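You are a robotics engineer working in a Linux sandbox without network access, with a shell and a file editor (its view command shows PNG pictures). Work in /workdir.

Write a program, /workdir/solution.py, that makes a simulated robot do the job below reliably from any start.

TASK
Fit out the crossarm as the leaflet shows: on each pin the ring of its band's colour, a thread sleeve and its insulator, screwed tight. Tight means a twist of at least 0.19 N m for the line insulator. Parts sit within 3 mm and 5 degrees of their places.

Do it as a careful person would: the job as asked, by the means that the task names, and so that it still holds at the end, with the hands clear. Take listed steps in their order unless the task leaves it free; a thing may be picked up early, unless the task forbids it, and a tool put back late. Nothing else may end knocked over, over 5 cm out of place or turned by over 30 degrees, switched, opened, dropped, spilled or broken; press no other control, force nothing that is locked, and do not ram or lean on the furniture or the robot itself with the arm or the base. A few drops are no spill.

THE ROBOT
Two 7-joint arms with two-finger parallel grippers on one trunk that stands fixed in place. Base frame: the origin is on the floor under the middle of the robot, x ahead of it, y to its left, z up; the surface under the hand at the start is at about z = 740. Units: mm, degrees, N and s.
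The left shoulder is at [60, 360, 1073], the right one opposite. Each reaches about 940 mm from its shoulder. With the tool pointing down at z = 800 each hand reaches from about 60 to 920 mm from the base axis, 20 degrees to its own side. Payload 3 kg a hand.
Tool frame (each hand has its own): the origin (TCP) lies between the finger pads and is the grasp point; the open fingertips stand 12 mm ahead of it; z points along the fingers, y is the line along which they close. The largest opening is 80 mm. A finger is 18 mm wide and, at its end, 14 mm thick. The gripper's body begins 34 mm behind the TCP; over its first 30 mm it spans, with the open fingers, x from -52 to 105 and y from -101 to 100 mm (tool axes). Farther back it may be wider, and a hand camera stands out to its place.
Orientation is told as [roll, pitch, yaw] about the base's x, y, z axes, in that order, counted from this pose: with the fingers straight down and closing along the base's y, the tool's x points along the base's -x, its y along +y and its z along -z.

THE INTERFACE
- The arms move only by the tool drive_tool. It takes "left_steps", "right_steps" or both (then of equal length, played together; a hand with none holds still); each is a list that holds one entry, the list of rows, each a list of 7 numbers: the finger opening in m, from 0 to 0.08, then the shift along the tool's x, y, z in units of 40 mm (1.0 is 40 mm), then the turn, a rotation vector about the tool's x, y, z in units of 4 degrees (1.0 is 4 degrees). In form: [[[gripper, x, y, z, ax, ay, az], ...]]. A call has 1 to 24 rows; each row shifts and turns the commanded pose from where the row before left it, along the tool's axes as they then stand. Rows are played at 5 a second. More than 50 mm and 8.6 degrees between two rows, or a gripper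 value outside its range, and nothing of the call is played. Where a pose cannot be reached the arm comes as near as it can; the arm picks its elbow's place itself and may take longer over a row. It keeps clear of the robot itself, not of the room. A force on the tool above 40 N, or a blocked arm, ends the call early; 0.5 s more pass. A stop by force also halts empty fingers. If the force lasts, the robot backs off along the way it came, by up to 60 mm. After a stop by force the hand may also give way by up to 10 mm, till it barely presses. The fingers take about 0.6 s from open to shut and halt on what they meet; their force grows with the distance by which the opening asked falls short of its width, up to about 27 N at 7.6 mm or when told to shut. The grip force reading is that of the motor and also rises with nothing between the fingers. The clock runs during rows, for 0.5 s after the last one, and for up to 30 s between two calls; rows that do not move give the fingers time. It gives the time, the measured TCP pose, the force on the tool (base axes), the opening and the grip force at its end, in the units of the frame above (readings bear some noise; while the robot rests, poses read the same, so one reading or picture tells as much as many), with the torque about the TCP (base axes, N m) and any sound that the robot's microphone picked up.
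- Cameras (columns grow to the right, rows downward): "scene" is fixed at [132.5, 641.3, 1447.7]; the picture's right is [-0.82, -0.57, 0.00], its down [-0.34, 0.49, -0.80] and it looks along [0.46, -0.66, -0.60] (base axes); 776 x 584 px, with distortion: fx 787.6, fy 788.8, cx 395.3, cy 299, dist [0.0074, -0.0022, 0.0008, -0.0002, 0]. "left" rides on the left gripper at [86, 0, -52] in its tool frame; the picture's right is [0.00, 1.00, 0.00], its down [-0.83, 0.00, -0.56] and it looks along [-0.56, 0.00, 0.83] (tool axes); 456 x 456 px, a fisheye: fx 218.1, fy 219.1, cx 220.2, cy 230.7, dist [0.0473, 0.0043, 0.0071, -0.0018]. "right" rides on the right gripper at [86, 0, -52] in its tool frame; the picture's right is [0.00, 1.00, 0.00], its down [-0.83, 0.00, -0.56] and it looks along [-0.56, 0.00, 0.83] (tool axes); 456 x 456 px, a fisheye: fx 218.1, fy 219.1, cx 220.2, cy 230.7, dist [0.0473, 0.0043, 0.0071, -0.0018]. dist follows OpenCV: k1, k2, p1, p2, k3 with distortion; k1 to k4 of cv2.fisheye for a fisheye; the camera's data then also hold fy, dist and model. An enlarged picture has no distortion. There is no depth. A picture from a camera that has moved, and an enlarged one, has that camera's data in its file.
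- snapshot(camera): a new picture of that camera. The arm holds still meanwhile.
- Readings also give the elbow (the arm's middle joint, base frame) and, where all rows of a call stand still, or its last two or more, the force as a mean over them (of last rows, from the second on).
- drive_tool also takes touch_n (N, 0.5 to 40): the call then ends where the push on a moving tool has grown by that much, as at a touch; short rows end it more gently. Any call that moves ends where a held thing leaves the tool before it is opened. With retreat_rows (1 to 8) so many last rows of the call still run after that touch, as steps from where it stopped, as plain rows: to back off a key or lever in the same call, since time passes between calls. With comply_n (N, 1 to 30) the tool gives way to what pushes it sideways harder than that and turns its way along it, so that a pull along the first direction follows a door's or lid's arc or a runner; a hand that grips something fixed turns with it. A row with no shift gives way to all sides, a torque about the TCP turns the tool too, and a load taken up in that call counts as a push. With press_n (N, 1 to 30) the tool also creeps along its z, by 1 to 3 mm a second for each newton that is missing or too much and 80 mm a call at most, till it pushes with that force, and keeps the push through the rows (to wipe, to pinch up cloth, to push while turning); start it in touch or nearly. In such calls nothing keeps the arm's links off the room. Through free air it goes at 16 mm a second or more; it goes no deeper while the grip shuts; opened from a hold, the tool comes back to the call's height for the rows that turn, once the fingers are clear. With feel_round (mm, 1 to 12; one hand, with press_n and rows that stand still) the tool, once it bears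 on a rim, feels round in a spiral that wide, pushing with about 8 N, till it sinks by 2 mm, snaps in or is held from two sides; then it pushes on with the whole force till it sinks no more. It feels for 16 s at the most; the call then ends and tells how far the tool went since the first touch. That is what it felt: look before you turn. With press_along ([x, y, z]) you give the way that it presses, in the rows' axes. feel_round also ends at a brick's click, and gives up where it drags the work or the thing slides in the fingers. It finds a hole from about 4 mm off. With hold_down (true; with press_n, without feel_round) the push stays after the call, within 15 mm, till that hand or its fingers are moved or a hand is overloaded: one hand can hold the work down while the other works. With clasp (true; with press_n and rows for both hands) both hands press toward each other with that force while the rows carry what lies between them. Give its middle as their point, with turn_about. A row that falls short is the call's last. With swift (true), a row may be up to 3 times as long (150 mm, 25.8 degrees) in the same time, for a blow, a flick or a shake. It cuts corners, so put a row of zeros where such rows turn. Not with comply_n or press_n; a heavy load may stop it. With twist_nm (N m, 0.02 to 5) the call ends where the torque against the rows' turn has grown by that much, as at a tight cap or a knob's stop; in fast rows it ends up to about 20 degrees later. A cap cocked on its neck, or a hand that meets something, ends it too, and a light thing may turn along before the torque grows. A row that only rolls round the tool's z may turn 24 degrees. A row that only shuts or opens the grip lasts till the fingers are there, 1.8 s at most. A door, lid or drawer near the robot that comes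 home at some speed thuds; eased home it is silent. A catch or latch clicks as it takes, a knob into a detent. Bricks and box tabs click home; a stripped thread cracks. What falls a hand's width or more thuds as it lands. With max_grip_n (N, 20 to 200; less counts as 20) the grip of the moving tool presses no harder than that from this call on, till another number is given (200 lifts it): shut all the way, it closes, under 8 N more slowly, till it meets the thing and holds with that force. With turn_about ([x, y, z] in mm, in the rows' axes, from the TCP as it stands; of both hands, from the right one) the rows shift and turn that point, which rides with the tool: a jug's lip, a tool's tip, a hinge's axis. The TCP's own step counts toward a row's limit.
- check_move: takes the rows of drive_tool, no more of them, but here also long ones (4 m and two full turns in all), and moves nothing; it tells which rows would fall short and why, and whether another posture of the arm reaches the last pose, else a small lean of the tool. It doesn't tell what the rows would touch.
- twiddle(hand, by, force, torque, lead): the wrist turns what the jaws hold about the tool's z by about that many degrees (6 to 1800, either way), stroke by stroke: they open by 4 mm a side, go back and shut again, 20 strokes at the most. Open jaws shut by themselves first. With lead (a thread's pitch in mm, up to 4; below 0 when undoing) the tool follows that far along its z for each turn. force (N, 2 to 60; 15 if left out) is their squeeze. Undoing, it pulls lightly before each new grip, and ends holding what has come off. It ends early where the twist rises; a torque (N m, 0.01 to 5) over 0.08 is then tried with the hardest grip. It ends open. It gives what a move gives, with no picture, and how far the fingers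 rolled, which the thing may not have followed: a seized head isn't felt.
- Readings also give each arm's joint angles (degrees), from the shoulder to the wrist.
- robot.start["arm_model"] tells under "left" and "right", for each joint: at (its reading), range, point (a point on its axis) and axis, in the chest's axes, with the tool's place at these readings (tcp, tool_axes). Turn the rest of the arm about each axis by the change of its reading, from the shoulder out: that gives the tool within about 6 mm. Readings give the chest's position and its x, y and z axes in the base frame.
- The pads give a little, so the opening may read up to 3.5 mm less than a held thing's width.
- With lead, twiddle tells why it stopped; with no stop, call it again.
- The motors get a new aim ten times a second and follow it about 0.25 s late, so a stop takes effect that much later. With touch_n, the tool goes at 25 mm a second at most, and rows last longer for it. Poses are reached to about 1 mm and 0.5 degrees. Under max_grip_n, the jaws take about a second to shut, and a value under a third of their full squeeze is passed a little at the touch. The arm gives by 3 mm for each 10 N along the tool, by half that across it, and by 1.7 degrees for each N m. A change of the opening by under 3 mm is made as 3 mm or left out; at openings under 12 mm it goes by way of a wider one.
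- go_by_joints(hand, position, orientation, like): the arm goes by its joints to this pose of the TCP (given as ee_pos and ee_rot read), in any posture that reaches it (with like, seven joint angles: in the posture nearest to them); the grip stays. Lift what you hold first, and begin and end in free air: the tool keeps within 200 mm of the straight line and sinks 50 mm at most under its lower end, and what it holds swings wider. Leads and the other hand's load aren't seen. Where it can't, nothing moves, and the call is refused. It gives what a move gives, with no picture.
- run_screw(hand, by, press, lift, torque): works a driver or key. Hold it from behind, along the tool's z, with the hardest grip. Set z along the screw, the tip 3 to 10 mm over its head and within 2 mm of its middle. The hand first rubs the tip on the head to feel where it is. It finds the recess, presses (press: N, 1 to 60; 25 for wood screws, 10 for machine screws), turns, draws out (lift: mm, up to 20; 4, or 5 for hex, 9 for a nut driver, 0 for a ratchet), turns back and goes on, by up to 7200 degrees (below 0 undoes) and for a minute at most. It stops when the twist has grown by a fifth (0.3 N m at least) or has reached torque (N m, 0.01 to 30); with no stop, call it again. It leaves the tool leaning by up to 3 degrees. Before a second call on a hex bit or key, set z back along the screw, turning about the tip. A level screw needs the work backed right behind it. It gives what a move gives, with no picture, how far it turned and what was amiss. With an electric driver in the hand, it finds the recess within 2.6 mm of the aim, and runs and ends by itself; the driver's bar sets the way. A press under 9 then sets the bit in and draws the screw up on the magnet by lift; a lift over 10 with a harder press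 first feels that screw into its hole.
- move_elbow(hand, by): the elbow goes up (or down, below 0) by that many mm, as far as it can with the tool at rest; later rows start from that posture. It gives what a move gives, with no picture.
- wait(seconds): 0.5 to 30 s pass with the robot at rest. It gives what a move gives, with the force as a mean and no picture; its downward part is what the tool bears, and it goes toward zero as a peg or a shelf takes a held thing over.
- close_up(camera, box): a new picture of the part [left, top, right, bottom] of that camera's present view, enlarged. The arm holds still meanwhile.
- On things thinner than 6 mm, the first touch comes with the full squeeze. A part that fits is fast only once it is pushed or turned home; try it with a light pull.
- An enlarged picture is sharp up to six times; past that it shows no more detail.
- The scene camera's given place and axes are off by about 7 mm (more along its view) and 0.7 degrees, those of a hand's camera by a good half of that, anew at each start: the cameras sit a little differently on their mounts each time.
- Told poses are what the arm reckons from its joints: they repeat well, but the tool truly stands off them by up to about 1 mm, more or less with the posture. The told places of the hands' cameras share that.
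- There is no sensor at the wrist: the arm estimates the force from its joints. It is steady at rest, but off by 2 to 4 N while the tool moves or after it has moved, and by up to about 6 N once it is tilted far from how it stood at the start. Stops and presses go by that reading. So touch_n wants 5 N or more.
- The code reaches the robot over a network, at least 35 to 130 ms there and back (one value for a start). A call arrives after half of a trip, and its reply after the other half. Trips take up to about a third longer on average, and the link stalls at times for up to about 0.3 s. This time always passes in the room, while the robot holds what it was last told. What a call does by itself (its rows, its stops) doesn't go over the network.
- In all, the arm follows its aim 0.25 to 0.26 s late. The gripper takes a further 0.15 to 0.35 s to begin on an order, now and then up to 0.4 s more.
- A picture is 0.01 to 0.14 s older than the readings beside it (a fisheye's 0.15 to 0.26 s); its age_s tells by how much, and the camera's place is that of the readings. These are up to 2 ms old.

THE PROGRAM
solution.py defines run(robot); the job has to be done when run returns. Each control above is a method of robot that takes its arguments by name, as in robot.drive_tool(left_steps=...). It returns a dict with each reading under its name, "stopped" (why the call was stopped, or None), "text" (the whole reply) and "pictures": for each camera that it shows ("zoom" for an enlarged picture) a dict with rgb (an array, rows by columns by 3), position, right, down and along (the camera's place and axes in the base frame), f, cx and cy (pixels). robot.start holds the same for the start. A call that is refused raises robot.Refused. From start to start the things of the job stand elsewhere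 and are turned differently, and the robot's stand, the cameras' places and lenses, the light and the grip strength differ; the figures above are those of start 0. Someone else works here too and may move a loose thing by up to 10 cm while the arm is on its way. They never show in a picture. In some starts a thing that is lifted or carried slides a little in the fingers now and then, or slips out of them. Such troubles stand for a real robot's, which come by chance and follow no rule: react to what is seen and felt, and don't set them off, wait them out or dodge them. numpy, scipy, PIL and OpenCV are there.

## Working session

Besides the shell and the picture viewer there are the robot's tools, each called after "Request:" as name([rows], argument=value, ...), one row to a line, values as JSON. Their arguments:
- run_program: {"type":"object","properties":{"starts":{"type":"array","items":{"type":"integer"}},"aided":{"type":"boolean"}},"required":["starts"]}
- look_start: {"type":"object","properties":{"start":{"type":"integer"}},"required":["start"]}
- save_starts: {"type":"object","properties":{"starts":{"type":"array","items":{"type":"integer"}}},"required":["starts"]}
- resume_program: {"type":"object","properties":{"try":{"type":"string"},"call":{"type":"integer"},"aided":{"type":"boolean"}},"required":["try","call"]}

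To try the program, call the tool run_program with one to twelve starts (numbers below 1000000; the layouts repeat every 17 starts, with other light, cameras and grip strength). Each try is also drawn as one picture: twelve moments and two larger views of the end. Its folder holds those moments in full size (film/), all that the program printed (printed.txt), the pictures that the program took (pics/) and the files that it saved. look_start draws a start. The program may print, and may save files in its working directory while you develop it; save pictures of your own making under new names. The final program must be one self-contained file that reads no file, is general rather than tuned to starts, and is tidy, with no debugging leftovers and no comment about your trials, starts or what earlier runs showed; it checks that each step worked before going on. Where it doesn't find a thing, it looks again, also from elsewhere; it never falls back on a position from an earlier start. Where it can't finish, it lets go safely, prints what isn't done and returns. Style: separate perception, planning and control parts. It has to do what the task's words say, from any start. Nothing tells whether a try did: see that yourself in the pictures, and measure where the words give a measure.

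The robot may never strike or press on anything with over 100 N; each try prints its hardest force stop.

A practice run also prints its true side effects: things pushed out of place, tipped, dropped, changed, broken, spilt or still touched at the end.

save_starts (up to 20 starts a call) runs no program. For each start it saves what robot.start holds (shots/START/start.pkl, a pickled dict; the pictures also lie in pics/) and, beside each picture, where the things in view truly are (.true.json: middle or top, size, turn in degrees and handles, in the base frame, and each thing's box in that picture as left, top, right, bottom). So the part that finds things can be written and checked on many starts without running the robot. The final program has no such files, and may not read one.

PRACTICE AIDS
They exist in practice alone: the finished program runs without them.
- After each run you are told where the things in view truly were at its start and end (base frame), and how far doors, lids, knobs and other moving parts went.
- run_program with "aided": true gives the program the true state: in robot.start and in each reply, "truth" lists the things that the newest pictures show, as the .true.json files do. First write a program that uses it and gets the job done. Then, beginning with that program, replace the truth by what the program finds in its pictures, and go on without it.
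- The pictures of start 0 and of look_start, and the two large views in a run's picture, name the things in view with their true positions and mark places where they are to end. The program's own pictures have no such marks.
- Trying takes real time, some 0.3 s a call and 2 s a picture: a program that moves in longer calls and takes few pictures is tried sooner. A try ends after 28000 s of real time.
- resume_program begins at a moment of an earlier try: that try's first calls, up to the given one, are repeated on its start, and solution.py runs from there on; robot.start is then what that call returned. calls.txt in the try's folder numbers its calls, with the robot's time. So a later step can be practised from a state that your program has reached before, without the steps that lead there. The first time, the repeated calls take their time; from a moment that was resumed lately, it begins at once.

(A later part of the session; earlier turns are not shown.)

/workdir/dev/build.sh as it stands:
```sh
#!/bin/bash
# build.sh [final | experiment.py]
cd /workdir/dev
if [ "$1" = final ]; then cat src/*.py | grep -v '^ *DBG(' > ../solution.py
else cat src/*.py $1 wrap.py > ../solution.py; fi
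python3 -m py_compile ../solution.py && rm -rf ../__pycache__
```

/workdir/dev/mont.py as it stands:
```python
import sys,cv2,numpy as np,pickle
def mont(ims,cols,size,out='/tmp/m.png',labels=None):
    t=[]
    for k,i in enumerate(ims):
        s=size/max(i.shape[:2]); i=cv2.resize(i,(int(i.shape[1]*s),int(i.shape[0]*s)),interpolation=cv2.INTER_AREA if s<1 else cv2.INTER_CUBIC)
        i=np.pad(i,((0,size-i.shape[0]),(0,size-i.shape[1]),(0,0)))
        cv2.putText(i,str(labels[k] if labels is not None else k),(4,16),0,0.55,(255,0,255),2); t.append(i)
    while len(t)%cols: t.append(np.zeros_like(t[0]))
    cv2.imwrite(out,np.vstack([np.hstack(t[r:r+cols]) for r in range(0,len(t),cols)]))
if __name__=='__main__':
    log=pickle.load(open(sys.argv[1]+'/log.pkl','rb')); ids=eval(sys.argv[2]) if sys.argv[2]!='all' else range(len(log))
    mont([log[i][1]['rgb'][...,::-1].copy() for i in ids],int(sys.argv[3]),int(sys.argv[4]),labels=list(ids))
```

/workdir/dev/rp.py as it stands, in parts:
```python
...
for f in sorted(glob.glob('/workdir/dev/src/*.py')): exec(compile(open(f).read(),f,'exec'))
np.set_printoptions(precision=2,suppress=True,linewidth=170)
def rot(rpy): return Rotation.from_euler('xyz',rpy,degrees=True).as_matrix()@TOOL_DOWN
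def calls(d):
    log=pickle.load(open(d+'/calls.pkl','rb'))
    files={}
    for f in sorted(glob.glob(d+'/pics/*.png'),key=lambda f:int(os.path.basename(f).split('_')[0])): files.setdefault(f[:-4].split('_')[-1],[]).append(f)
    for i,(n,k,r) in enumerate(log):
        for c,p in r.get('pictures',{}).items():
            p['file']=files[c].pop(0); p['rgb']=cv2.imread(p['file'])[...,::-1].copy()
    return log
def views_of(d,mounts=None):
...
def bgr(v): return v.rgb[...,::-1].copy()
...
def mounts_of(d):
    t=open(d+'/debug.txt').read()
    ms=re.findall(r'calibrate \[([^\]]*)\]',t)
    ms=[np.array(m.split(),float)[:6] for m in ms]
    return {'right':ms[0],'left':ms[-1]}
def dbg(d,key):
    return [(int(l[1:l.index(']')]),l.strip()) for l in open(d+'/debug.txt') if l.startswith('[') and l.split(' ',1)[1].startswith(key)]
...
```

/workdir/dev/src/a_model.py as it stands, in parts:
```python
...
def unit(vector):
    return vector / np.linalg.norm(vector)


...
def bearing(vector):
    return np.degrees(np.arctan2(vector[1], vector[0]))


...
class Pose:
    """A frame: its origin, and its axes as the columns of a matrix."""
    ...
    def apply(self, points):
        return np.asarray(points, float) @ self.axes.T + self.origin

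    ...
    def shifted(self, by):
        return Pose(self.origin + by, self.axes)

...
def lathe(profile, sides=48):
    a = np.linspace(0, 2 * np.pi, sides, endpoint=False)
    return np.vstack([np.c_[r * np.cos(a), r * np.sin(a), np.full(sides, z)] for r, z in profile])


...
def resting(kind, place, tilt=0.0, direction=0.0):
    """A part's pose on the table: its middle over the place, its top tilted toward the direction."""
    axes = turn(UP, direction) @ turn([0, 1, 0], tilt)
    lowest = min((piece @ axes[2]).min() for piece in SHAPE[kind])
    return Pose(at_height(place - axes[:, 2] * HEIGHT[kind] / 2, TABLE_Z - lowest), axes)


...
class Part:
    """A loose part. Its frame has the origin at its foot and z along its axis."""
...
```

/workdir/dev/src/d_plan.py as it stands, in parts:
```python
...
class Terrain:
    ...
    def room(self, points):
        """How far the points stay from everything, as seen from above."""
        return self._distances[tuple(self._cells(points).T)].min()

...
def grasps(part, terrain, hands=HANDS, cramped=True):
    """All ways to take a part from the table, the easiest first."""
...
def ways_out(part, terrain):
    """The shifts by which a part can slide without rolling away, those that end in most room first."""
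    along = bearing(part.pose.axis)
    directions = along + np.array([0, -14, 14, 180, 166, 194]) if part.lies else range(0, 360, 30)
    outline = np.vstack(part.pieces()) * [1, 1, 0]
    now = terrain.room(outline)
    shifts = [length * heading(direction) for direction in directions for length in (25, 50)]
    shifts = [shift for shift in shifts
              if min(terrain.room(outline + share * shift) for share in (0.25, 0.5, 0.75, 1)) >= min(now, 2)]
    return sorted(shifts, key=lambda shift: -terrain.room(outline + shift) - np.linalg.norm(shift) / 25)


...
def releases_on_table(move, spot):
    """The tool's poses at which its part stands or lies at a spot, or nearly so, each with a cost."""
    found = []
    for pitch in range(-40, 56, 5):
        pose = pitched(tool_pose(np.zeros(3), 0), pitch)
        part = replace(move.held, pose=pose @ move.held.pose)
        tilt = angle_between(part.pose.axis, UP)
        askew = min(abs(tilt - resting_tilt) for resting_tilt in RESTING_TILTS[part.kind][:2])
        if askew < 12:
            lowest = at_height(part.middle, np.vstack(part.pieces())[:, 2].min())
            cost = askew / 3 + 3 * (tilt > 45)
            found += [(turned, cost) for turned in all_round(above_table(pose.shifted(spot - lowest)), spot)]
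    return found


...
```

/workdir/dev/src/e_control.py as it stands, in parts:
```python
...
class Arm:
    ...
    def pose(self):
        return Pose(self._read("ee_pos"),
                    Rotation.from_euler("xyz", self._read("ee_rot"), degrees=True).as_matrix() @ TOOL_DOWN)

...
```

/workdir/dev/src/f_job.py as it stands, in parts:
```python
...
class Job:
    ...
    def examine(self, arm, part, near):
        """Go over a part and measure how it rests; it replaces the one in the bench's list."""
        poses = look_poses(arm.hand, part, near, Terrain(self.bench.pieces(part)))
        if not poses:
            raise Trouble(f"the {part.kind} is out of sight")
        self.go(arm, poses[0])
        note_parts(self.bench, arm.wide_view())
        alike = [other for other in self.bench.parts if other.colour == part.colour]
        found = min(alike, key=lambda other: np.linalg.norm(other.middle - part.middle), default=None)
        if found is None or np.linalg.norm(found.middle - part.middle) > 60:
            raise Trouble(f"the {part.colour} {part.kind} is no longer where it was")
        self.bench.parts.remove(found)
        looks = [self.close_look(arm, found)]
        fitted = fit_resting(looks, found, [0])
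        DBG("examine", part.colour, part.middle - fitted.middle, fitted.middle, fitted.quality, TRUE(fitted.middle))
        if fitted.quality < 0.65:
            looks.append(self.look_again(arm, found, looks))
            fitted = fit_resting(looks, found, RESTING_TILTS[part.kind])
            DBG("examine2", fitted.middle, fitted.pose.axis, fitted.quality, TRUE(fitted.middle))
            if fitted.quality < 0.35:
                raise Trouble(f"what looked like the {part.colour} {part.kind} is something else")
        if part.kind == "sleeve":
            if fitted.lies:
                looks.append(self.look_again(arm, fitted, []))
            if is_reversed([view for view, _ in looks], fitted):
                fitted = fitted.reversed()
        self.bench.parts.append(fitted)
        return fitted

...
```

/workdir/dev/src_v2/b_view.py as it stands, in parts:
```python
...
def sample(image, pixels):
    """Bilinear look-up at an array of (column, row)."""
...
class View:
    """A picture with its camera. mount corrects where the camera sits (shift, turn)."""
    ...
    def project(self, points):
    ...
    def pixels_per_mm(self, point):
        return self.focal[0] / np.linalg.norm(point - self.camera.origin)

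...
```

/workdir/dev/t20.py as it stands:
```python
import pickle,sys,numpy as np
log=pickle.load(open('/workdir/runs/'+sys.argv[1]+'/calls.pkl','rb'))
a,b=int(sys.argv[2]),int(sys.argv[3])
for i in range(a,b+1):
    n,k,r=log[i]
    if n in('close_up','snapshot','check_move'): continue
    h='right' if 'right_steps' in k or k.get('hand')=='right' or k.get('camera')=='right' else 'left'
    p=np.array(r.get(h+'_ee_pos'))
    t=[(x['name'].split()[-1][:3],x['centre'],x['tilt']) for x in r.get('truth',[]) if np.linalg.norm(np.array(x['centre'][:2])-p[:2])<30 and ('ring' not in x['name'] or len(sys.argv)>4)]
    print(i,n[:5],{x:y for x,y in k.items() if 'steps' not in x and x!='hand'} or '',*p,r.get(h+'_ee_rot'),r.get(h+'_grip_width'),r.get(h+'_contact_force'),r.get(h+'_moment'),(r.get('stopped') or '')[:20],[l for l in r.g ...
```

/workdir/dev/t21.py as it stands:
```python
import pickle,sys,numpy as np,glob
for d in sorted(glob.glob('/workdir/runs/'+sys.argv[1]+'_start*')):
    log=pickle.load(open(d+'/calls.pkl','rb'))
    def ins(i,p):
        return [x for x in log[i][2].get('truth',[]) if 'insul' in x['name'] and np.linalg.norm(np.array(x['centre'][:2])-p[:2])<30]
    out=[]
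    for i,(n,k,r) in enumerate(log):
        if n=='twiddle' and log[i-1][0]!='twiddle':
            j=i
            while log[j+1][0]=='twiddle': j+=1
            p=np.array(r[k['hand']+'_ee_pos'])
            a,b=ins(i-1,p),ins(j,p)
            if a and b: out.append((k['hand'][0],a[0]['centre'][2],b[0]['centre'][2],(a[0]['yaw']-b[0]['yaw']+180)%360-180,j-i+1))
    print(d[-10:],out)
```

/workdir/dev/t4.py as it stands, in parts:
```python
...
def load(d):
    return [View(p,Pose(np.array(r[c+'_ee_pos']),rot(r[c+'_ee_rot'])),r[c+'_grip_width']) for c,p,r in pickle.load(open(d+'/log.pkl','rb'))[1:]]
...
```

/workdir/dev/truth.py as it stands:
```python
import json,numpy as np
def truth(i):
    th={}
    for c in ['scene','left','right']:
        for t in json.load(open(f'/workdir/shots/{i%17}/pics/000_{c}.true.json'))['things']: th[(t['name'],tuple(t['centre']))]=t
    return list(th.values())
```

```bash
cd /workdir/dev && python3 - <<'E'
def rep(old,new):
    global s
    assert old in s, old
    s=s.replace(old,new)
p='src/d_plan.py'; s=open(p).read()
rep("RESTING_TILTS[part.kind][:2])","RESTING_TILTS[part.kind])")
rep("cost = askew / 3 + 3 * (tilt > 45)","cost = askew / 3 + 3 * (tilt > 45) + 30 * (tilt > 135)")
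rep('''    """The shifts by which a part can slide without rolling away, those that end in most room first."""
''','''    """The shifts by which a part can slide without rolling away, the most promising first."""
    def promise(shift):
        can_be_taken = bool(grasps(replace(part, pose=part.pose.shifted(shift)), terrain, cramped=False))
        return can_be_taken, min(terrain.room(outline + shift), 20) - shift[0] / 5 + np.linalg.norm(shift) / 25

''')
rep("return sorted(shifts, key=lambda shift: -terrain.room(outline + shift) - np.linalg.norm(shift) / 25)","return sorted(shifts, key=promise, reverse=True)")
open(p,'w').write(s)
E
(python3 t30.py 1 200 3 > /tmp/a.txt 2>&1 & python3 t30.py 2 200 > /tmp/b.txt 2>&1; wait); cat /tmp/a.txt /tmp/b.txt | grep -v "[lr]2/0/0 [0-9]*$"; ./build.sh exp_drop.py
```

```text
130
1 sleeve 90 yellow [116.   0.] -144 None l12/0/90 0
9 ring 90 red [-165.   32.] 99 None r8/40/50 2
10 sleeve 180 green [-74. -52.] 125 274 l22/50/35Ro l9/50/40 10
9 sleeve 180 red [178. -47.] -174 None r15/7/7RoD r56/33/30Ro r22/50/35Ro r9/40/50 12
71
```

Request:
run_program(starts=[11,19,22,23], aided=true)

```text
start 11: the program ran to its end; ended at 1643 s after 716 calls; force stops 0; side effects: none; picture: runs/024_start11/film.png
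truly, at the start (base frame, mm): phase ring middle [658.0, 18.0, 748.0], turned 101.0 degrees; thread sleeve middle [556.0, -187.0, 755.0], turned 113.0 degrees; phase ring middle [523.0, 67.0, 748.0], turned 101.0 degrees; thread sleeve middle [427.0, -160.0, 755.0], turned 170.0 degrees; phase ring middle [416.0, -28.0, 748.0], turned -132.0 degrees; thread sleeve middle [579.0, -387.0, 755.0], turned 46.0 degrees; phase ring middle [520.0, -110.0, 748.0], turned -52.0 degrees; thread sleeve middle [654.0, -145.0, 755.0], turned -5.0 degrees; line insulator middle [757.0, 332.0, 782.0], turned -75.0 degrees; line insulator middle [719.0, -287.0, 782.0], turned -86.0 degrees; line insulator middle [767.0, -444.0, 782.0], turned 47.0 degrees; line insulator middle [695.0, 226.0, 782.0], turned -94.0 degrees
truly, at the end (base frame, mm): phase ring middle [620.0, 220.0, 806.0], turned -148.0 degrees; phase ring middle [621.0, 20.0, 806.0], turned 36.0 degrees; phase ring middle [620.0, -180.0, 806.0], turned -152.0 degrees; phase ring middle [620.0, -380.0, 806.0], turned 86.0 degrees; line insulator middle [620.0, 220.0, 866.0], turned 66.0 degrees; line insulator middle [620.0, 20.0, 866.0], turned -66.0 degrees; line insulator middle [620.0, -180.0, 866.0], turned 17.0 degrees; line insulator middle [620.0, -380.0, 866.0], turned 56.0 degrees
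setback: the ring is no longer in the hand
setback: the ring is not on the pin
setback: the sleeve is no longer in the hand
setback: the sleeve is not on the pin
setback: the sleeve did not go onto the green pin
setback: the sleeve is no longer in the hand
setback: the sleeve is not on the pin
setback: the sleeve is no longer in the hand
setback: the sleeve is not on the pin
setback: the sleeve is not on the pin
setback: the insulator is no longer in the hand
setback: the fingers did not get the insulator
setback: the insulator is no longer in the hand
setback: the fingers did not get the insulator
setback: the insulator is no longer in the hand
setback: the fingers did not get the insulator
setback: the left arm fell short by 609 mm and 92 degrees
done

start 19: the program ran to its end; ended at 1049 s after 405 calls; force stops 1, the hardest at 40 N; side effects: none; picture: runs/024_start19/film.png
truly, at the start (base frame, mm): phase ring middle [661.0, -56.0, 748.0], turned 98.0 degrees; thread sleeve middle [524.0, 67.0, 755.0], turned 136.0 degrees; phase ring middle [531.0, 255.0, 748.0], turned -116.0 degrees; thread sleeve middle [766.0, 120.0, 755.0], turned -22.0 degrees; phase ring middle [558.0, 4.0, 748.0], turned 48.0 degrees; thread sleeve middle [679.0, 123.0, 755.0], turned -124.0 degrees; phase ring middle [713.0, -348.0, 748.0], turned 101.0 degrees; thread sleeve middle [708.0, 67.0, 755.0], turned 99.0 degrees; line insulator middle [764.0, 382.0, 782.0], turned 63.0 degrees; line insulator middle [717.0, -200.0, 782.0], turned 174.0 degrees; line insulator middle [578.0, -383.0, 782.0], turned 73.0 degrees; line insulator middle [728.0, 224.0, 782.0], turned -102.0 degrees
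truly, at the end (base frame, mm): phase ring middle [621.0, 319.0, 806.0], turned -154.0 degrees; phase ring middle [620.0, 120.0, 806.0], turned 178.0 degrees; phase ring middle [620.0, -80.0, 806.0], turned 108.0 degrees; line insulator middle [620.0, 320.0, 866.0], turned 63.0 degrees; line insulator middle [620.0, 120.0, 866.0], turned -160.0 degrees; line insulator middle [620.0, -80.0, 866.0], turned 95.0 degrees; line insulator middle [620.0, -280.0, 866.0], turned -131.0 degrees
setback: the ring is no longer in the hand
setback: the ring is not on the pin
setback: the fingers did not get the ring
setback: the sleeve is no longer in the hand
setback: the sleeve is not on the pin
done

start 22: the program ran to its end; ended at 1271 s after 524 calls; force stops 0; side effects: none; picture: runs/024_start22/film.png
truly, at the start (base frame, mm): phase ring middle [451.0, -108.0, 748.0], turned 54.0 degrees; thread sleeve middle [751.0, 102.0, 755.0], turned 1.0 degrees; phase ring middle [815.0, 24.0, 748.0], turned 102.0 degrees; thread sleeve middle [621.0, 190.0, 755.0], turned -50.0 degrees; phase ring middle [549.0, -79.0, 748.0], turned 7.0 degrees; thread sleeve middle [540.0, -460.0, 755.0], turned 164.0 degrees; phase ring middle [504.0, -287.0, 748.0], turned 36.0 degrees; thread sleeve middle [610.0, -88.0, 755.0], turned 102.0 degrees; line insulator middle [829.0, 255.0, 782.0], turned -149.0 degrees; line insulator middle [783.0, -304.0, 782.0], turned -109.0 degrees; line insulator middle [646.0, -568.0, 782.0], turned -35.0 degrees; line insulator middle [733.0, -146.0, 782.0], turned -53.0 degrees
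truly, at the end (base frame, mm): phase ring middle [670.0, 170.0, 806.0], turned 78.0 degrees; thread sleeve middle [670.0, 170.0, 867.0], turned -59.0 degrees; phase ring middle [670.0, -31.0, 806.0], turned 168.0 degrees; thread sleeve middle [670.0, -30.0, 867.0], turned -10.0 degrees; phase ring middle [670.0, -230.0, 806.0], turned 56.0 degrees; thread sleeve middle [670.0, -430.0, 867.0], turned -167.0 degrees; phase ring middle [669.0, -430.0, 806.0], turned 8.0 degrees; thread sleeve middle [669.0, -230.0, 867.0], turned 25.0 degrees; line insulator middle [670.0, 170.0, 866.0], turned -163.0 degrees; line insulator middle [670.0, -30.0, 866.0], turned -69.0 degrees; line insulator middle [670.0, -230.0, 866.0], turned 92.0 degrees; line insulator middle [670.0, -430.0, 866.0], turned 7.0 degrees
setback: the sleeve is no longer in the hand
setback: the sleeve is not on the pin
setback: the sleeve is no longer in the hand
setback: the sleeve is not on the pin
setback: the sleeve is no longer in the hand
setback: the sleeve is not on the pin
setback: the right arm fell short by 89 mm and 38 degrees
setback: the right arm fell short by 162 mm and 94 degrees
setback: the insulator is no longer in the hand
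setback: the fingers did not get the insulator
setback: the brown insulator is no longer where it was
done

start 23: the program ran to its end; ended at 1374 s after 552 calls; force stops 0; side effects: none; picture: runs/024_start23/film.png
truly, at the start (base frame, mm): phase ring middle [461.0, 228.0, 748.0], turned -36.0 degrees; thread sleeve middle [527.0, -18.0, 755.0], turned 86.0 degrees; phase ring middle [735.0, 114.0, 748.0], turned -64.0 degrees; thread sleeve middle [497.0, 155.0, 755.0], turned -163.0 degrees; phase ring middle [715.0, -31.0, 748.0], turned 130.0 degrees; thread sleeve middle [671.0, 108.0, 755.0], turned 87.0 degrees; phase ring middle [577.0, 94.0, 748.0], turned 108.0 degrees; thread sleeve middle [465.0, -260.0, 755.0], turned -39.0 degrees; line insulator middle [727.0, 328.0, 782.0], turned -151.0 degrees; line insulator middle [737.0, -173.0, 782.0], turned -32.0 degrees; line insulator middle [751.0, -337.0, 782.0], turned 77.0 degrees; line insulator middle [736.0, 208.0, 782.0], turned -90.0 degrees
truly, at the end (base frame, mm): phase ring middle [620.0, 320.0, 806.0], turned -19.0 degrees; phase ring middle [620.0, 119.0, 806.0], turned -118.0 degrees; phase ring middle [620.0, -80.0, 806.0], turned -145.0 degrees; phase ring middle [620.0, -281.0, 806.0], turned 143.0 degrees; thread sleeve middle [620.0, -280.0, 867.0], turned -40.0 degrees; line insulator middle [620.0, 320.0, 866.0], turned -170.0 degrees; line insulator middle [620.0, 120.0, 866.0], turned -8.0 degrees; line insulator middle [620.0, -80.0, 866.0], turned 104.0 degrees; line insulator middle [620.0, -280.0, 866.0], turned 31.0 degrees
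setback: the ring is no longer in the hand
setback: the ring is not on the pin
setback: the sleeve is no longer in the hand
setback: the sleeve is not on the pin
setback: the sleeve is no longer in the hand
setback: the sleeve is not on the pin
setback: the insulator is no longer in the hand
setback: the fingers did not get the insulator
setback: the left arm was stopped: stopped in row 5 (left hand): the held thing 
setback: the insulator is no longer in the hand
setback: the fingers did not get the insulator
done
```

```bash
cd /workdir/dev; for s in 11 19 22 23; do echo == $s; grep -E "DROPPED|drag|cramped|MOVED|check|fell short|did not go|was stopped|felt|no move|force on|raise|pick.* aside" ../runs/024_start$s/debug.txt | grep -v "None aside" | cut -c1-190; done; python3 t21.py 024
```

```text
== 11
[66] pick left yellow 19.81 35.1 [-0.17  0.12 -0.26] 22 22 pin cramped T:[-0.3, -0.5, 0.0]/0
[122] DROPPED blue [ 493.7  -304.61  776.07] T:[6.1, -26.3, -23.2]/0
[161] pick right orange 10.35 20.0 [-0.2  0.1 -1.1] 9 10 aside cramped T:[0.2, -0.3, 0.5]/0
[207] DROPPED orange [517.02 -21.11 778.35] T:[-15.9, 18.9, -22.9]/90
[230] check 12 right hand would fall short: row 10, 11, 12 (row 10: joint 2, 5 at its end (1 is at the shoulder); short by 12.0 mm and 11.0 degrees; no clear posture reaches the last pose fr
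[231] check 12 right hand would fall short: row 10, 11, 12 (row 10: joint 2, 5 at its end (1 is at the shoulder); short by 4.0 mm and 4.0 degrees; another posture of the arm reaches the last
[242] felt sleeve 29.06 [ 3.1 -1.4  4.7]
[247] felt sleeve 29.11 [2.3 1.2 5.4]
[253] felt sleeve 28.96 [1.3 1.7 8.8]
[253] TROUBLE work_on ['green', 'sleeve'] the sleeve did not go onto the green pin 
[284] DROPPED orange [ 494.92 -156.44  774.89] T:[-16.1, -7.0, -15.2]/90
[316] felt sleeve -1.49 [-1.5  1.5  0.4]
[335] DROPPED orange [ 584.73 -478.84  784.12] T:[0.2, 8.3, -25.5]/90
[398] felt sleeve -0.56 [-1.9  0.3 -0.4]
[419] DROPPED brown [545.14 171.5  833.26] T:[154.4, 39.0, -39.1]/0
[444] no move 0
[488] DROPPED brown [ 497.29 -276.62  826.98] T:[55.5, 12.1, -42.6]/103
[517] pick right brown 31.22 48.9 [0.1  0.65 0.88] 3 0 aside cramped T:[0.1, 0.4, -0.4]/103
[531] pick left white 5.23 49.9 [ 0.05 -0.04  0.  ] 0 0 aside  T:[0.5, -0.7, 0.5]/0
[555] DROPPED white [ 503.4  -287.87  831.79] T:[-50.1, 53.5, -35.1]/0
[579] no move 0
[591] pick left brown 12.36 49.4 [ 0.38  0.02 -0.  ] 30 74 raise  T:[-0.8, 0.6, -0.4]/103
[597] TROUBLE work_on ['yellow', 'insulator'] the left arm fell short by 609 mm and 92 degrees 
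[612] pick right brown 42.91 49.1 [ 0.13 -0.61 -0.64] 25 5 aside cramped T:[-1.5, -0.0, -0.4]/103
[681] pick right brown 11.88 49.1 [-0.   -0.14  0.5 ] 50 54 raise  T:[-0.5, 0.1, -0.4]/104
== 19
[71] DROPPED yellow [552.48 248.09 774.37] T:[8.2, 10.2, -22.3]/0
[175] hold orange 0.66 [-1.54 -0.    1.62] 0 MOVED T:[1.4, -0.3, 0.2]/0 0
[183] felt sleeve -1.49 [1.6 0.  4.9]
[205] no move 0
[220] DROPPED orange [494.96 -27.36 776.7 ] T:[-6.5, 3.8, -21.7]/90
[268] felt sleeve -0.1 [-1.2  0.3  0. ]
[372] pick left white 4.55 49.0 [ 0.02  0.11 -1.3 ] 0 0 aside  T:[0.4, -0.4, 0.5]/0
== 22
[137] DROPPED orange [614.66 235.93 779.65] T:[-8.0, -16.3, -25.2]/90
[166] pick left orange 17.66 30.6 [ 0.38 -0.15  0.02] 10 0 aside  T:[0.1, 0.8, 0.6]/90
[168] hold orange 0.63 [-5.67 -0.71  4.12] 0 MOVED T:[0.4, 0.4, -0.2]/90 90
[192] DROPPED orange [587.85  20.92 780.01] T:[28.5, -17.2, -19.9]/0
[242] DROPPED orange [ 574.85 -285.31  780.76] T:[-47.3, -15.2, -23.9]/90
[289] check 7 right hand would fall short: row 7 (row 7: joint 2, 5 at its end (1 is at the shoulder); short by 53.0 mm and 1.0 degrees; no clear posture reaches the last pose from here; it 
[292] TROUBLE work_on ['blue', 'sleeve'] the right arm fell short by 89 mm and 38 degrees 
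[295] TROUBLE work_on ['blue', 'sleeve'] the right arm fell short by 162 mm and 94 degrees 
[385] felt insulator 0.5 [ 0.9  0.2 -1.8]
[413] DROPPED brown [ 543.54 -230.34  820.01] T:[-5.2, 63.0, -36.3]/104
[443] pick right brown 17.32 49.6 [-0.08 -0.19 -0.  ] 0 0 aside  T:[0.7, -0.1, -0.4]/103
[490] pick right brown 11.93 49.6 [ 0.48 -0.29 -0.6 ] 50 54 raise  T:[0.5, -1.0, -0.4]/103
== 23
[85] check 5 left hand would fall short: row 5 (row 5: joint 5 at its end (1 is at the shoulder); short by 44.0 mm and 0.0 degrees; no clear posture reaches the last pose from here; it does 
[86] check 5 left hand would fall short: row 5 (row 5: joint 5 at its end (1 is at the shoulder); short by 28.0 mm and 0.0 degrees; no clear posture reaches the last pose from here; it does 
[91] DROPPED green [491.91 102.63 785.62] T:[31.5, 20.4, -32.5]/0
[175] DROPPED orange [493.54 401.52 781.92] T:[1.1, 0.7, -27.4]/90
[224] DROPPED orange [493.45 132.6  772.83] T:[13.9, 15.5, -15.3]/90
[259] felt sleeve 1.27 [-0.8  1.1  0.3]
[319] DROPPED brown [694.52 367.1  824.92] T:[14.0, 41.7, -40.8]/104
[350] pick left brown 17.73 49.1 [-0.28  0.47 -0.8 ] 0 0 aside  T:[-0.3, 0.2, -0.4]/104
[423] pick left white 4.55 49.9 [0.14 0.45 0.  ] 0 0 aside  T:[0.3, 0.2, 0.5]/0
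[424] TROUBLE work_on ['blue', 'insulator'] the left arm was stopped: stopped in row 5 (left hand): the held thing left the tool; the commanded pose is now the measured one 
[436] pick left white 4.55 49.9 [-0.09 -0.22 -0.6 ] 0 0 aside  T:[0.3, 0.8, 0.5]/0
[456] DROPPED white [ 505.52 -236.68  836.43] T:[31.9, -10.0, -40.5]/0
[471] pick left brown 11.9 49.7 [ 0.03  0.49 -0.7 ] 50 54 raise  T:[0.3, 0.1, -0.4]/103
24_start11 [('l', 878.0, 866.0, -12.0, 1), ('l', 866.0, 866.0, 10.0, 1), ('r', 878.0, 866.0, -29.0, 1), ('r', 866.0, 866.0, 31.0, 1), ('r', 878.0, 866.0, -29.0, 1), ('r', 866.0, 866.0, 27.0, 1), ('l', 878.0, 866.0, 1.0, 1), ('l', 866.0, 866.0, -2.0, 1)]
24_start19 [('l', 878.0, 866.0, -3.0, 1), ('l', 878.0, 866.0, -1.0, 1), ('l', 866.0, 866.0, 0.0, 1), ('r', 878.0, 866.0, -49.0, 1), ('r', 866.0, 866.0, 48.0, 1), ('r', 878.0, 866.0, 0.0, 1), ('r', 866.0, 866.0, 0.0, 1)]
24_start22 [('l', 878.0, 866.0, 0.0, 1), ('l', 866.0, 866.0, -1.0, 1), ('r', 878.0, 866.0, -9.0, 1), ('r', 866.0, 866.0, 6.0, 1), ('r', 878.0, 866.0, 0.0, 1), ('r', 866.0, 866.0, 0.0, 1), ('r', 878.0, 866.0, -30.0, 1), ('r', 866.0, 866.0, 29.0, 1)]
24_start23 [('l', 878.0, 866.0, 0.0, 1), ('l', 866.0, 866.0, -1.0, 1), ('r', 878.0, 866.0, -30.0, 1), ('r', 866.0, 866.0, 30.0, 1), ('l', 878.0, 866.0, -2.0, 1), ('r', 878.0, 866.0, -4.0, 1)]
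```

```bash
cd /workdir/dev && cat > t33.py <<'E'
import pickle,sys,numpy as np
log=pickle.load(open('/workdir/runs/'+sys.argv[1]+'/calls.pkl','rb'))
for i in range(int(sys.argv[2]),int(sys.argv[3])+1):
    n,k,r=log[i]
    if n in('close_up','snapshot'): continue
    h='right' if 'right_steps' in k or k.get('hand')=='right' else 'left'
    ex=[l[:200] for l in r.get('text','').split('\n') if not l.startswith(('left_','right_','chest','time_s','left joints','right joints','stops so','picture'))]
    if n=='check_move': print(i,n,ex); continue
    print(i,n[:5],h[0],len(k.get(h+'_steps',[[]])[0]),np.round(r[h+'_ee_pos']).astype(int),np.round(r[h+'_ee_rot']).astype(int),np.round(r[h+'_joint angles']).astype(int),r[h+'_grip_width'],ex or '')
E
python3 t33.py 024_start11 586 603; python3 t33.py 024_start22 284 298; grep -h "force on" ../runs/024_start19/debug.txt | cut -c1-300; python3 - <<'E'
import pickle
log=pickle.load(open('/workdir/runs/024_start19/calls.pkl','rb'))
for i,(n,k,r) in enumerate(log):
    if 'stops so far' in r.get('text',''): print(i,n,r['stopped'],{a:b for a,b in k.items() if 'steps' not in a}); break
E
```

```text
587 check_move ['every row is in reach']
588 drive l 23 [364  28 858] [   0  -30 -111] [ -90  -11  134  146   74   37 -131] 72.8 
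589 drive l 19 [364  28 765] [   0  -30 -111] [ -94  -31  140  140   94   44 -147] 72.8 
590 drive l 2 [365  29 766] [   0  -30 -111] [ -94  -31  140  140   94   44 -147] 72.8 
591 drive l 1 [365  29 766] [   0  -30 -111] [ -94  -31  140  140   94   44 -147] 49.4 
592 drive l 24 [324 -75 809] [   1   74 -111] [-60 -79 121  89   9  95 -56] 49.4 
593 drive l 1 [324 -75 809] [   1   74 -111] [-60 -79 121  89   9  95 -56] 72.5 
594 drive l 4 [324 -75 925] [   0   74 -111] [-55 -70 113  95   2  98 -62] 72.5 
595 drive l 24 [324 -76 950] [   0   74 -111] [-54 -68 112  95   1  99 -64] 72.5 ['left hand out of reach, approached as far as the arm can: row 2 (row 2: the arm would meet the other arm; short by 18.0 mm and 0.0 degrees)']
596 drive l 8 [502 -57 993] [ 52  58 -33] [-95 -80 106  50   9 124 -43] 72.5 
597 drive l 3 [502 -57 993] [ 52  59 -33] [-95 -80 106  50   9 124 -43] 72.5 
598 drive l 1 [ 501  -57 1010] [ 51  58 -33] [-95 -79 106  49   8 125 -45] 72.5 
599 drive l 1 [ 501  -57 1010] [ 51  58 -33] [-95 -79 106  49   8 125 -45] 80.1 
601 drive l 23 [ 449  540 1099] [0 0 0] [-81 -35  48 136  27  71 -47] 80.1 
602 go_by l 0 [ 450  540 1100] [0 0 0] [-24 -22   0 137   0  65 -24] 80.1 
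603 drive r 14 [ 552 -166  912] [ 0  0 90] [  4  11  18 131  -6  38 -64] 79.8 
285 check_move ['every row is in reach']
286 drive r 2 [ 540 -459  857] [ 0  0 15] [  4  13 -15 139   7  28 -32] 36.8 
287 drive r 19 [ 541 -459  762] [ 0  0 15] [ -1  28  -8 136  15  16 -38] 36.8 
288 drive r 1 [ 540 -459  762] [ 0  0 15] [ -1  28  -8 136  15  16 -38] 21.0 
289 check_move ['right hand would fall short: row 7 (row 7: joint 2, 5 at its end (1 is at the shoulder); short by 53.0 mm and 1.0 degrees; no clear posture reaches the last pose from here; it does with the tool turne']
290 check_move ['every row is in reach']
291 drive r 24 [ 575 -468  865] [-30  24 120] [ -27   21   12  150   -5  -28 -138] 21.0 
292 drive r 11 [ 580 -470  866] [-27  32 131] [ -34   24   20  150   -1  -32 -156] 21.0 ['right hand out of reach, approached as far as the arm can: row 3 (row 3: joint 6 at its end (1 is at the shoulder); short by 1.0 mm and 5.0 degrees)']
293 drive r 24 [ 579 -469  998] [-27  32 131] [-63   1  38 144 -70 -13 -91] 21.0 ["right hand out of reach, approached as far as the arm can: row 5 (row 5: the arm can't take that pose from this posture; short by 25.0 mm and 0.0 degrees)"]
294 drive r 9 [ 590 -512 1024] [-41  15  80] [-91 -12  74 149 -11  -8 -86] 21.0 
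295 drive r 3 [ 590 -511 1024] [-41  15  80] [-91 -12  74 149 -11  -9 -87] 21.0 
296 drive r 21 [ 450 -541 1100] [0 0 0] [-60 -26  31 137  15  66 -37] 21.0 
297 go_by r 0 [ 450 -540 1100] [0 0 0] [-24 -22   0 137   0  64 -25] 21.0 
298 drive r 8 [ 540 -459  858] [ 0  0 15] [-16  12   5 140  -3  28 -24] 21.0 
295 drive_tool stopped in row 1 (left hand): the force on the tool passed its limit at 40 N (the readings are from after the stop); the commanded pose is now the measured one {}
```

```bash
cd /workdir/dev && python3 t20.py 024_start19 290 298 | cut -c1-250;  python3 t20.py 024_start11 235 256 | cut -c1-220; grep -E "^\[(22[5-9]|2[3-5][0-9]|3[5-9][0-9])\]" ../runs/024_start11/debug.txt | grep -v -E "check|on pin q" | cut -c1-150
```

```text
290 drive  619.5 319.7 952.5 [0.0, -0.1, -49.5] 73.1 [0.0, 0.1, -1.1] [-0.08, 0.01, 0.0]   [('sle', [619.0, 320.0, 867.0], 0), ('ins', [620.0, 320.0, 878.0], 0)]
292 drive  619.7 319.7 942.6 [0.0, -0.1, -49.1] 73.1 [0.5, -0.2, 0.8] [-0.02, -0.03, 0.06]   [('sle', [619.0, 320.0, 867.0], 0), ('ins', [620.0, 320.0, 878.0], 0)]
293 drive {'touch_n': 8.0} 619.2 320.1 902.8 [0.0, -0.1, -49.0] 73.1 [-0.1, 0.7, 2.8] [-0.18, -0.01, 0.17]   [('sle', [619.0, 320.0, 867.0], 0), ('ins', [620.0, 320.0, 878.0], 0)]
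294 drive  620.3 319.7 903.1 [0.0, -0.1, -49.1] 73.1 [-0.8, 0.2, 2.0] [-0.18, -0.15, 0.14]   [('sle', [619.0, 320.0, 867.0], 0), ('ins', [620.0, 320.0, 878.0], 0)]
295 drive  619.9 319.4 903.2 [-0.1, -0.1, -49.1] 49.7 [-1.0, 0.4, 2.3] [-0.16, -0.05, -0.02] stopped in row 1 (le  [('sle', [619.0, 320.0, 867.0], 0), ('ins', [620.0, 320.0, 878.0], 0)]
296 drive  619.9 319.3 903.2 [-0.1, -0.1, -49.1] 72.7 [-0.4, 0.4, 1.7] [-0.19, -0.09, 0.02]   [('sle', [619.0, 320.0, 867.0], 0), ('ins', [620.0, 320.0, 878.0], 0)]
297 twidd {'by': 1080.0, 'torque': 0.5, 'lead': 4.0} 620.1 319.5 892.9 [0.0, 0.3, 169.1] 75.6 [1.2, -0.9, 1.9] [0.01, 0.12, 0.08] the twist at the wri  [('sle', [619.0, 320.0, 867.0], 0), ('ins', [620.0, 320.0, 866.0], 0)]
298 drive  620.1 319.5 892.9 [0.0, 0.3, 169.1] 72.4 [1.2, -0.9, 1.9] [0.01, 0.11, 0.08]   [('sle', [619.0, 320.0, 867.0], 0), ('ins', [620.0, 320.0, 866.0], 0)]
235 drive {'touch_n': 8.0} 514.4 -4.0 756.7 [0.1, 9.7, -3.9] 37.4 [-0.2, 1.5, 1.6] [-0.14, 0.11, 0.16]   [('sle', [508.0, -3.0, 751.0], 90)]
236 drive  515.3 -4.2 756.8 [0.1, 9.7, -3.9] 37.4 [-1.3, 2.0, 1.5] [-0.17, -0.02, 0.18]   [('sle', [508.0, -3.0, 751.0], 90)]
237 drive  515.3 -4.2 756.8 [0.1, 9.7, -3.9] 20.0 [-1.0, 2.0, 1.4] [-0.17, 0.01, 0.18]   [('sle', [508.0, -3.0, 751.0], 90)]
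238 drive  613.1 19.4 916.2 [-0.6, -79.9, 0.4] 20.0 [0.5, -1.2, 0.5] [-0.02, 0.03, 0.11]   [('sle', [620.0, 20.0, 908.0], 180)]
240 drive  613.6 19.8 915.9 [-0.7, -79.8, 0.6] 20.0 [-0.1, -0.4, 0.8] [0.0, 0.02, -0.01]   [('sle', [620.0, 20.0, 908.0], 179)]
241 drive {'touch_n': 6.0} 613.5 19.5 903.3 [-0.7, -79.8, 0.6] 20.0 [0.9, 1.2, 1.1] [0.02, 0.01, -0.11] stopped in row 7 (ri  [('sle', [620.0, 20.0, 896.0], 179)]
242 drive {'press_n': 9.0, 'press_along': [0.9841956079692421, 0.0021634444203938795, 0.17707152442528457], 'feel_round': 3.5} 610.4 18.5 903.2 [1.2, -80.3, -0.7] 20.0 [3.1, -1.4, 4.7] [-0.01, -0.28, 0.05]   [('sle', [61
243 drive  613.5 20.1 912.5 [-1.6, -79.8, 1.4] 20.0 [2.6, -0.2, 0.2] [0.04, 0.01, 0.12]   [('sle', [620.0, 20.0, 905.0], 179)]
245 drive  613.7 20.0 912.6 [-1.3, -79.7, 1.0] 20.0 [2.9, -0.1, 0.0] [0.05, 0.01, 0.09]   [('sle', [620.0, 20.0, 905.0], 179)]
246 drive {'touch_n': 6.0} 613.4 18.9 903.5 [-1.3, -79.7, 1.0] 20.0 [2.3, -0.3, 0.9] [0.07, -0.03, 0.05] stopped in row 6 (ri  [('sle', [620.0, 19.0, 896.0], 179)]
247 drive {'press_n': 9.0, 'press_along': [0.9838850379335415, 0.004056545497896832, 0.17875619309309781], 'feel_round': 3.5} 614.8 16.6 903.3 [-0.3, -79.8, 0.4] 20.0 [2.3, 1.2, 5.4] [-0.01, -0.23, 0.01]   [('sle', [621.
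248 drive  612.9 20.0 912.5 [-0.1, -79.9, -0.4] 20.0 [1.4, -0.1, -1.6] [-0.11, -0.29, 0.03]   [('sle', [620.0, 20.0, 905.0], 180)]
250 drive  613.0 20.0 912.6 [-0.2, -79.9, -0.2] 20.0 [1.7, -0.2, -1.5] [-0.1, -0.28, 0.03]   [('sle', [620.0, 20.0, 905.0], 180)]
251 drive  613.8 19.7 912.5 [-0.2, -79.9, -0.2] 20.0 [1.4, -0.5, -1.3] [-0.11, -0.2, 0.05]   [('sle', [621.0, 20.0, 905.0], 180)]
252 drive {'touch_n': 6.0} 613.5 19.3 903.2 [-0.3, -79.9, -0.2] 20.0 [2.0, 1.0, -2.0] [-0.05, -0.29, -0.02] stopped in row 6 (ri  [('sle', [620.0, 19.0, 896.0], 180)]
253 drive {'press_n': 9.0, 'press_along': [0.9845031799744369, 0.0009182138350521084, 0.17536432220829612], 'feel_round': 3.5} 614.5 17.6 903.1 [0.3, -80.3, -0.4] 20.0 [1.3, 1.7, 8.8] [-0.08, 0.05, -0.11]   [('sle', [621
254 drive  514.4 -3.9 851.5 [0.0, 10.2, -4.6] 20.0 [0.9, 1.3, -1.6] [-0.12, 0.17, 0.06]   [('sle', [507.0, -3.0, 845.0], 90)]
256 drive  515.0 -3.9 851.5 [-0.1, 10.2, -4.5] 20.0 [0.6, 1.2, -1.6] [-0.15, 0.12, 0.04]   [('sle', [508.0, -3.0, 845.0], 90)]
[225] examine orange [ 8.98 -0.55  0.  ] [503.07  -1.1  755.5 ] 0.31 T:[4.9, -1.9, -4.5]/90
[227] examine2 [508.64  -3.89 750.4 ] [-1.    0.07  0.  ] 0.79 T:[-0.6, 0.9, 0.6]/90
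[229] bore -0.56 0.89
[237] pick right orange 10.45 20.0 [ 0.18  0.17 -0.08] 10 80 pin  T:[-0.6, 0.9, 0.6]/90
[239] hold orange 0.52 [-0.98 -0.7  -0.18] 0  T:[0.5, 0.6, -1.5]/179 0
[241] lowered sleeve True 29.11 [0.9 1.2 1.1]
[242] felt sleeve 29.06 [ 3.1 -1.4  4.7]
[244] hold orange 0.56 [-0.98 -0.7  -0.18] 0  T:[0.1, -0.0, -0.8]/179 0
[246] lowered sleeve True 29.3 [ 2.3 -0.3  0.9]
[247] felt sleeve 29.11 [2.3 1.2 5.4]
[249] hold orange 0.53 [-0.98 -0.7  -0.18] 0  T:[0.7, 0.1, -0.8]/180 0
[252] lowered sleeve True 29.02 [ 2.  1. -2.]
[253] felt sleeve 28.96 [1.3 1.7 8.8]
[253] TROUBLE work_on ['green', 'sleeve'] the sleeve did not go onto the green pin 
[255] hold orange 0.69 [ 0.18 -0.7  -0.98] 0  T:[-0.9, 0.4, -0.0]/90 90
[353] examine orange [1.74 1.01 0.  ] [ 587.77 -470.76  755.5 ] 0.26 T:[-2.8, 5.8, -4.5]/90
[355] examine2 [ 584.94 -464.85  750.4 ] [-0.02 -1.    0.  ] 0.81 T:[0.1, -0.2, 0.6]/90
[357] bore 0.62 0.97
[362] pick right orange 9.08 20.0 [ 0.07  0.14 -1.09] 30 60 pin  T:[0.1, 0.8, -0.4]/90
[365] hold orange 0.73 [-1.37 -0.7  -0.37] 0  T:[0.8, -0.0, -0.8]/1 0
[366] lowered sleeve True 1.35 [2.  1.  2.2]
[370] on pin sleeve 0.0 T:[-0.1, 0.8, -0.5]/0
[372] on pin sleeve None T:[-111.9, -29.6, -116.5]/90
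[374] on pin sleeve None T:[-111.9, -29.6, -116.5]/90
[376] on pin sleeve None T:[-111.9, -29.6, -116.5]/90
[376] TROUBLE work_on ['green', 'sleeve'] the sleeve is not on the pin 
[384] examine orange [1.19 7.02 0.  ] [511.99 -18.65 755.5 ] 0.21 T:[-4.0, 8.6, -4.5]/90
[386] examine2 [507.73 -11.18 750.4 ] [-1.    0.07  0.  ] 0.64 T:[0.3, 1.2, 0.6]/90
[388] bore -0.55 0.8
[393] pick right orange 9.09 19.8 [0.05 0.04 0.32] 40 50 pin  T:[0.3, 0.2, -0.4]/89
[396] hold orange 0.63 [ 0. -0.  0.] 0  T:[1.4, -0.4, 1.2]/1 0
[397] lowered sleeve True 24.68 [-3.4  2.7 -1.3]
[398] felt sleeve -0.56 [-1.9  0.3 -0.4]
```

```bash
cd /workdir/dev && cat > t34.py <<'E'
from rp import *
ims=[];labs=[];data=[]
for d in sorted(glob.glob('/workdir/runs/02[34]_*')):
    B=[(c,l) for c,l in dbg(d,'bore') if abs(float(l.split()[2]))<0.75]
    if not B: continue
    vs=views_of(d,mounts_of(d)); E=dbg(d,'examine2')
    for c,l in B:
        e=[x for x in E if x[0]<=c][-1][1]; nums=re.findall(r'\[([^\]]*)\]',e)
        mid=np.array(nums[1].split(),float); ax=unit(np.array(nums[2].split(),float))
        part=Part('orange',resting('sleeve',mid,90,bearing(ax)))
        use=[vs[k] for k in sorted(vs) if c-5<=k<=c and 'model' not in vs[k].picture]
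        data.append((d[-12:],c,use,part))
        v=vs[c]; p=v.project(part.middle).astype(int); r=int(24*v.pixels_per_mm(part.middle))
        ims.append(bgr(v)[max(p[1]-r,0):p[1]+r,max(p[0]-r,0):p[0]+r]); labs.append(' '.join(l.split()[2:]))
pickle.dump([(a,b,[(v.picture,v.tool.origin,v.tool.axes,v.opening,v.camera.origin,v.camera.axes,v.table_colour) for v in u],p.pose.origin,p.pose.axes) for a,b,u,p in data],open('bores.pkl','wb'))
mont(ims,7,200,labels=labs)
E
python3 t34.py
```

```text
(no output)
```

View /tmp/m.png

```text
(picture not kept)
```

```bash
cd /workdir/dev && cat > t35.py <<'E'
from rp import *
def score(views,sleeve):
    facing=lambda view: unit(view.camera.origin - sleeve.middle) @ sleeve.pose.axis
    view = max(views, key=lambda view: abs(facing(view))); top=facing(view)>0
    out=[]
    for radii in ((2,4,6),(2,4,5.5,7)):
        disc=lathe([(r,31.*top) for r in radii],24)
        b=np.log(sample(view.smooth,view.project(sleeve.pose.apply(disc)))[:,0]+6)
        A=np.c_[disc[:,:2],np.ones(len(disc))]
        res=b-A@np.linalg.lstsq(A,b,rcond=None)[0]
        out+=[b.std(),res.std()]
    return top,np.round(out,3)
R=[]
for a,c,u,o,ax in pickle.load(open('bores.pkl','rb')):
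    vs=[]
    for p,to,ta,op,co,ca,tc in u:
        v=View(p,Pose(to,ta),op,table_colour=tc); v.camera=Pose(co,ca); vs.append(v)
    R.append(score(vs,Part('orange',Pose(o,ax))))
# standing ones
for d in sorted(glob.glob('/workdir/runs/022_*')):
    vs=views_of(d,mounts_of(d)); S=[]
    for c,l in dbg(d,'examine orange'):
        mid=np.array(re.findall(r'\[([^\]]*)\]',l)[2].split(),float)
        S.append(score([vs[c]],Part('orange',resting('sleeve',mid)))[1])
    print(d[-7:],np.max(S,0))
for t in (0,1):
    a=np.array([r[1] for r in R if r[0]==t]); print('top' if t else 'open',len(a),a.min(0),a.max(0))
E
sed -i 's/^np.set_printoptions(precision=2/np.set_printoptions(precision=3/' rp.py; python3 t35.py
```

```text
start10 [0.034 0.008 0.038 0.008]
start11 [0.035 0.009 0.04  0.01 ]
start12 [0.049 0.009 0.056 0.011]
start13 [0.009 0.006 0.009 0.006]
start14 [0.033 0.007 0.039 0.009]
start15 [0.006 0.004 0.007 0.005]
start16 [0.008 0.006 0.008 0.006]
_start8 [0.039 0.01  0.045 0.011]
open 12 [0.091 0.023 0.101 0.025] [0.272 0.093 0.291 0.14 ]
top 9 [0.022 0.006 0.024 0.007] [0.039 0.011 0.044 0.012]
```

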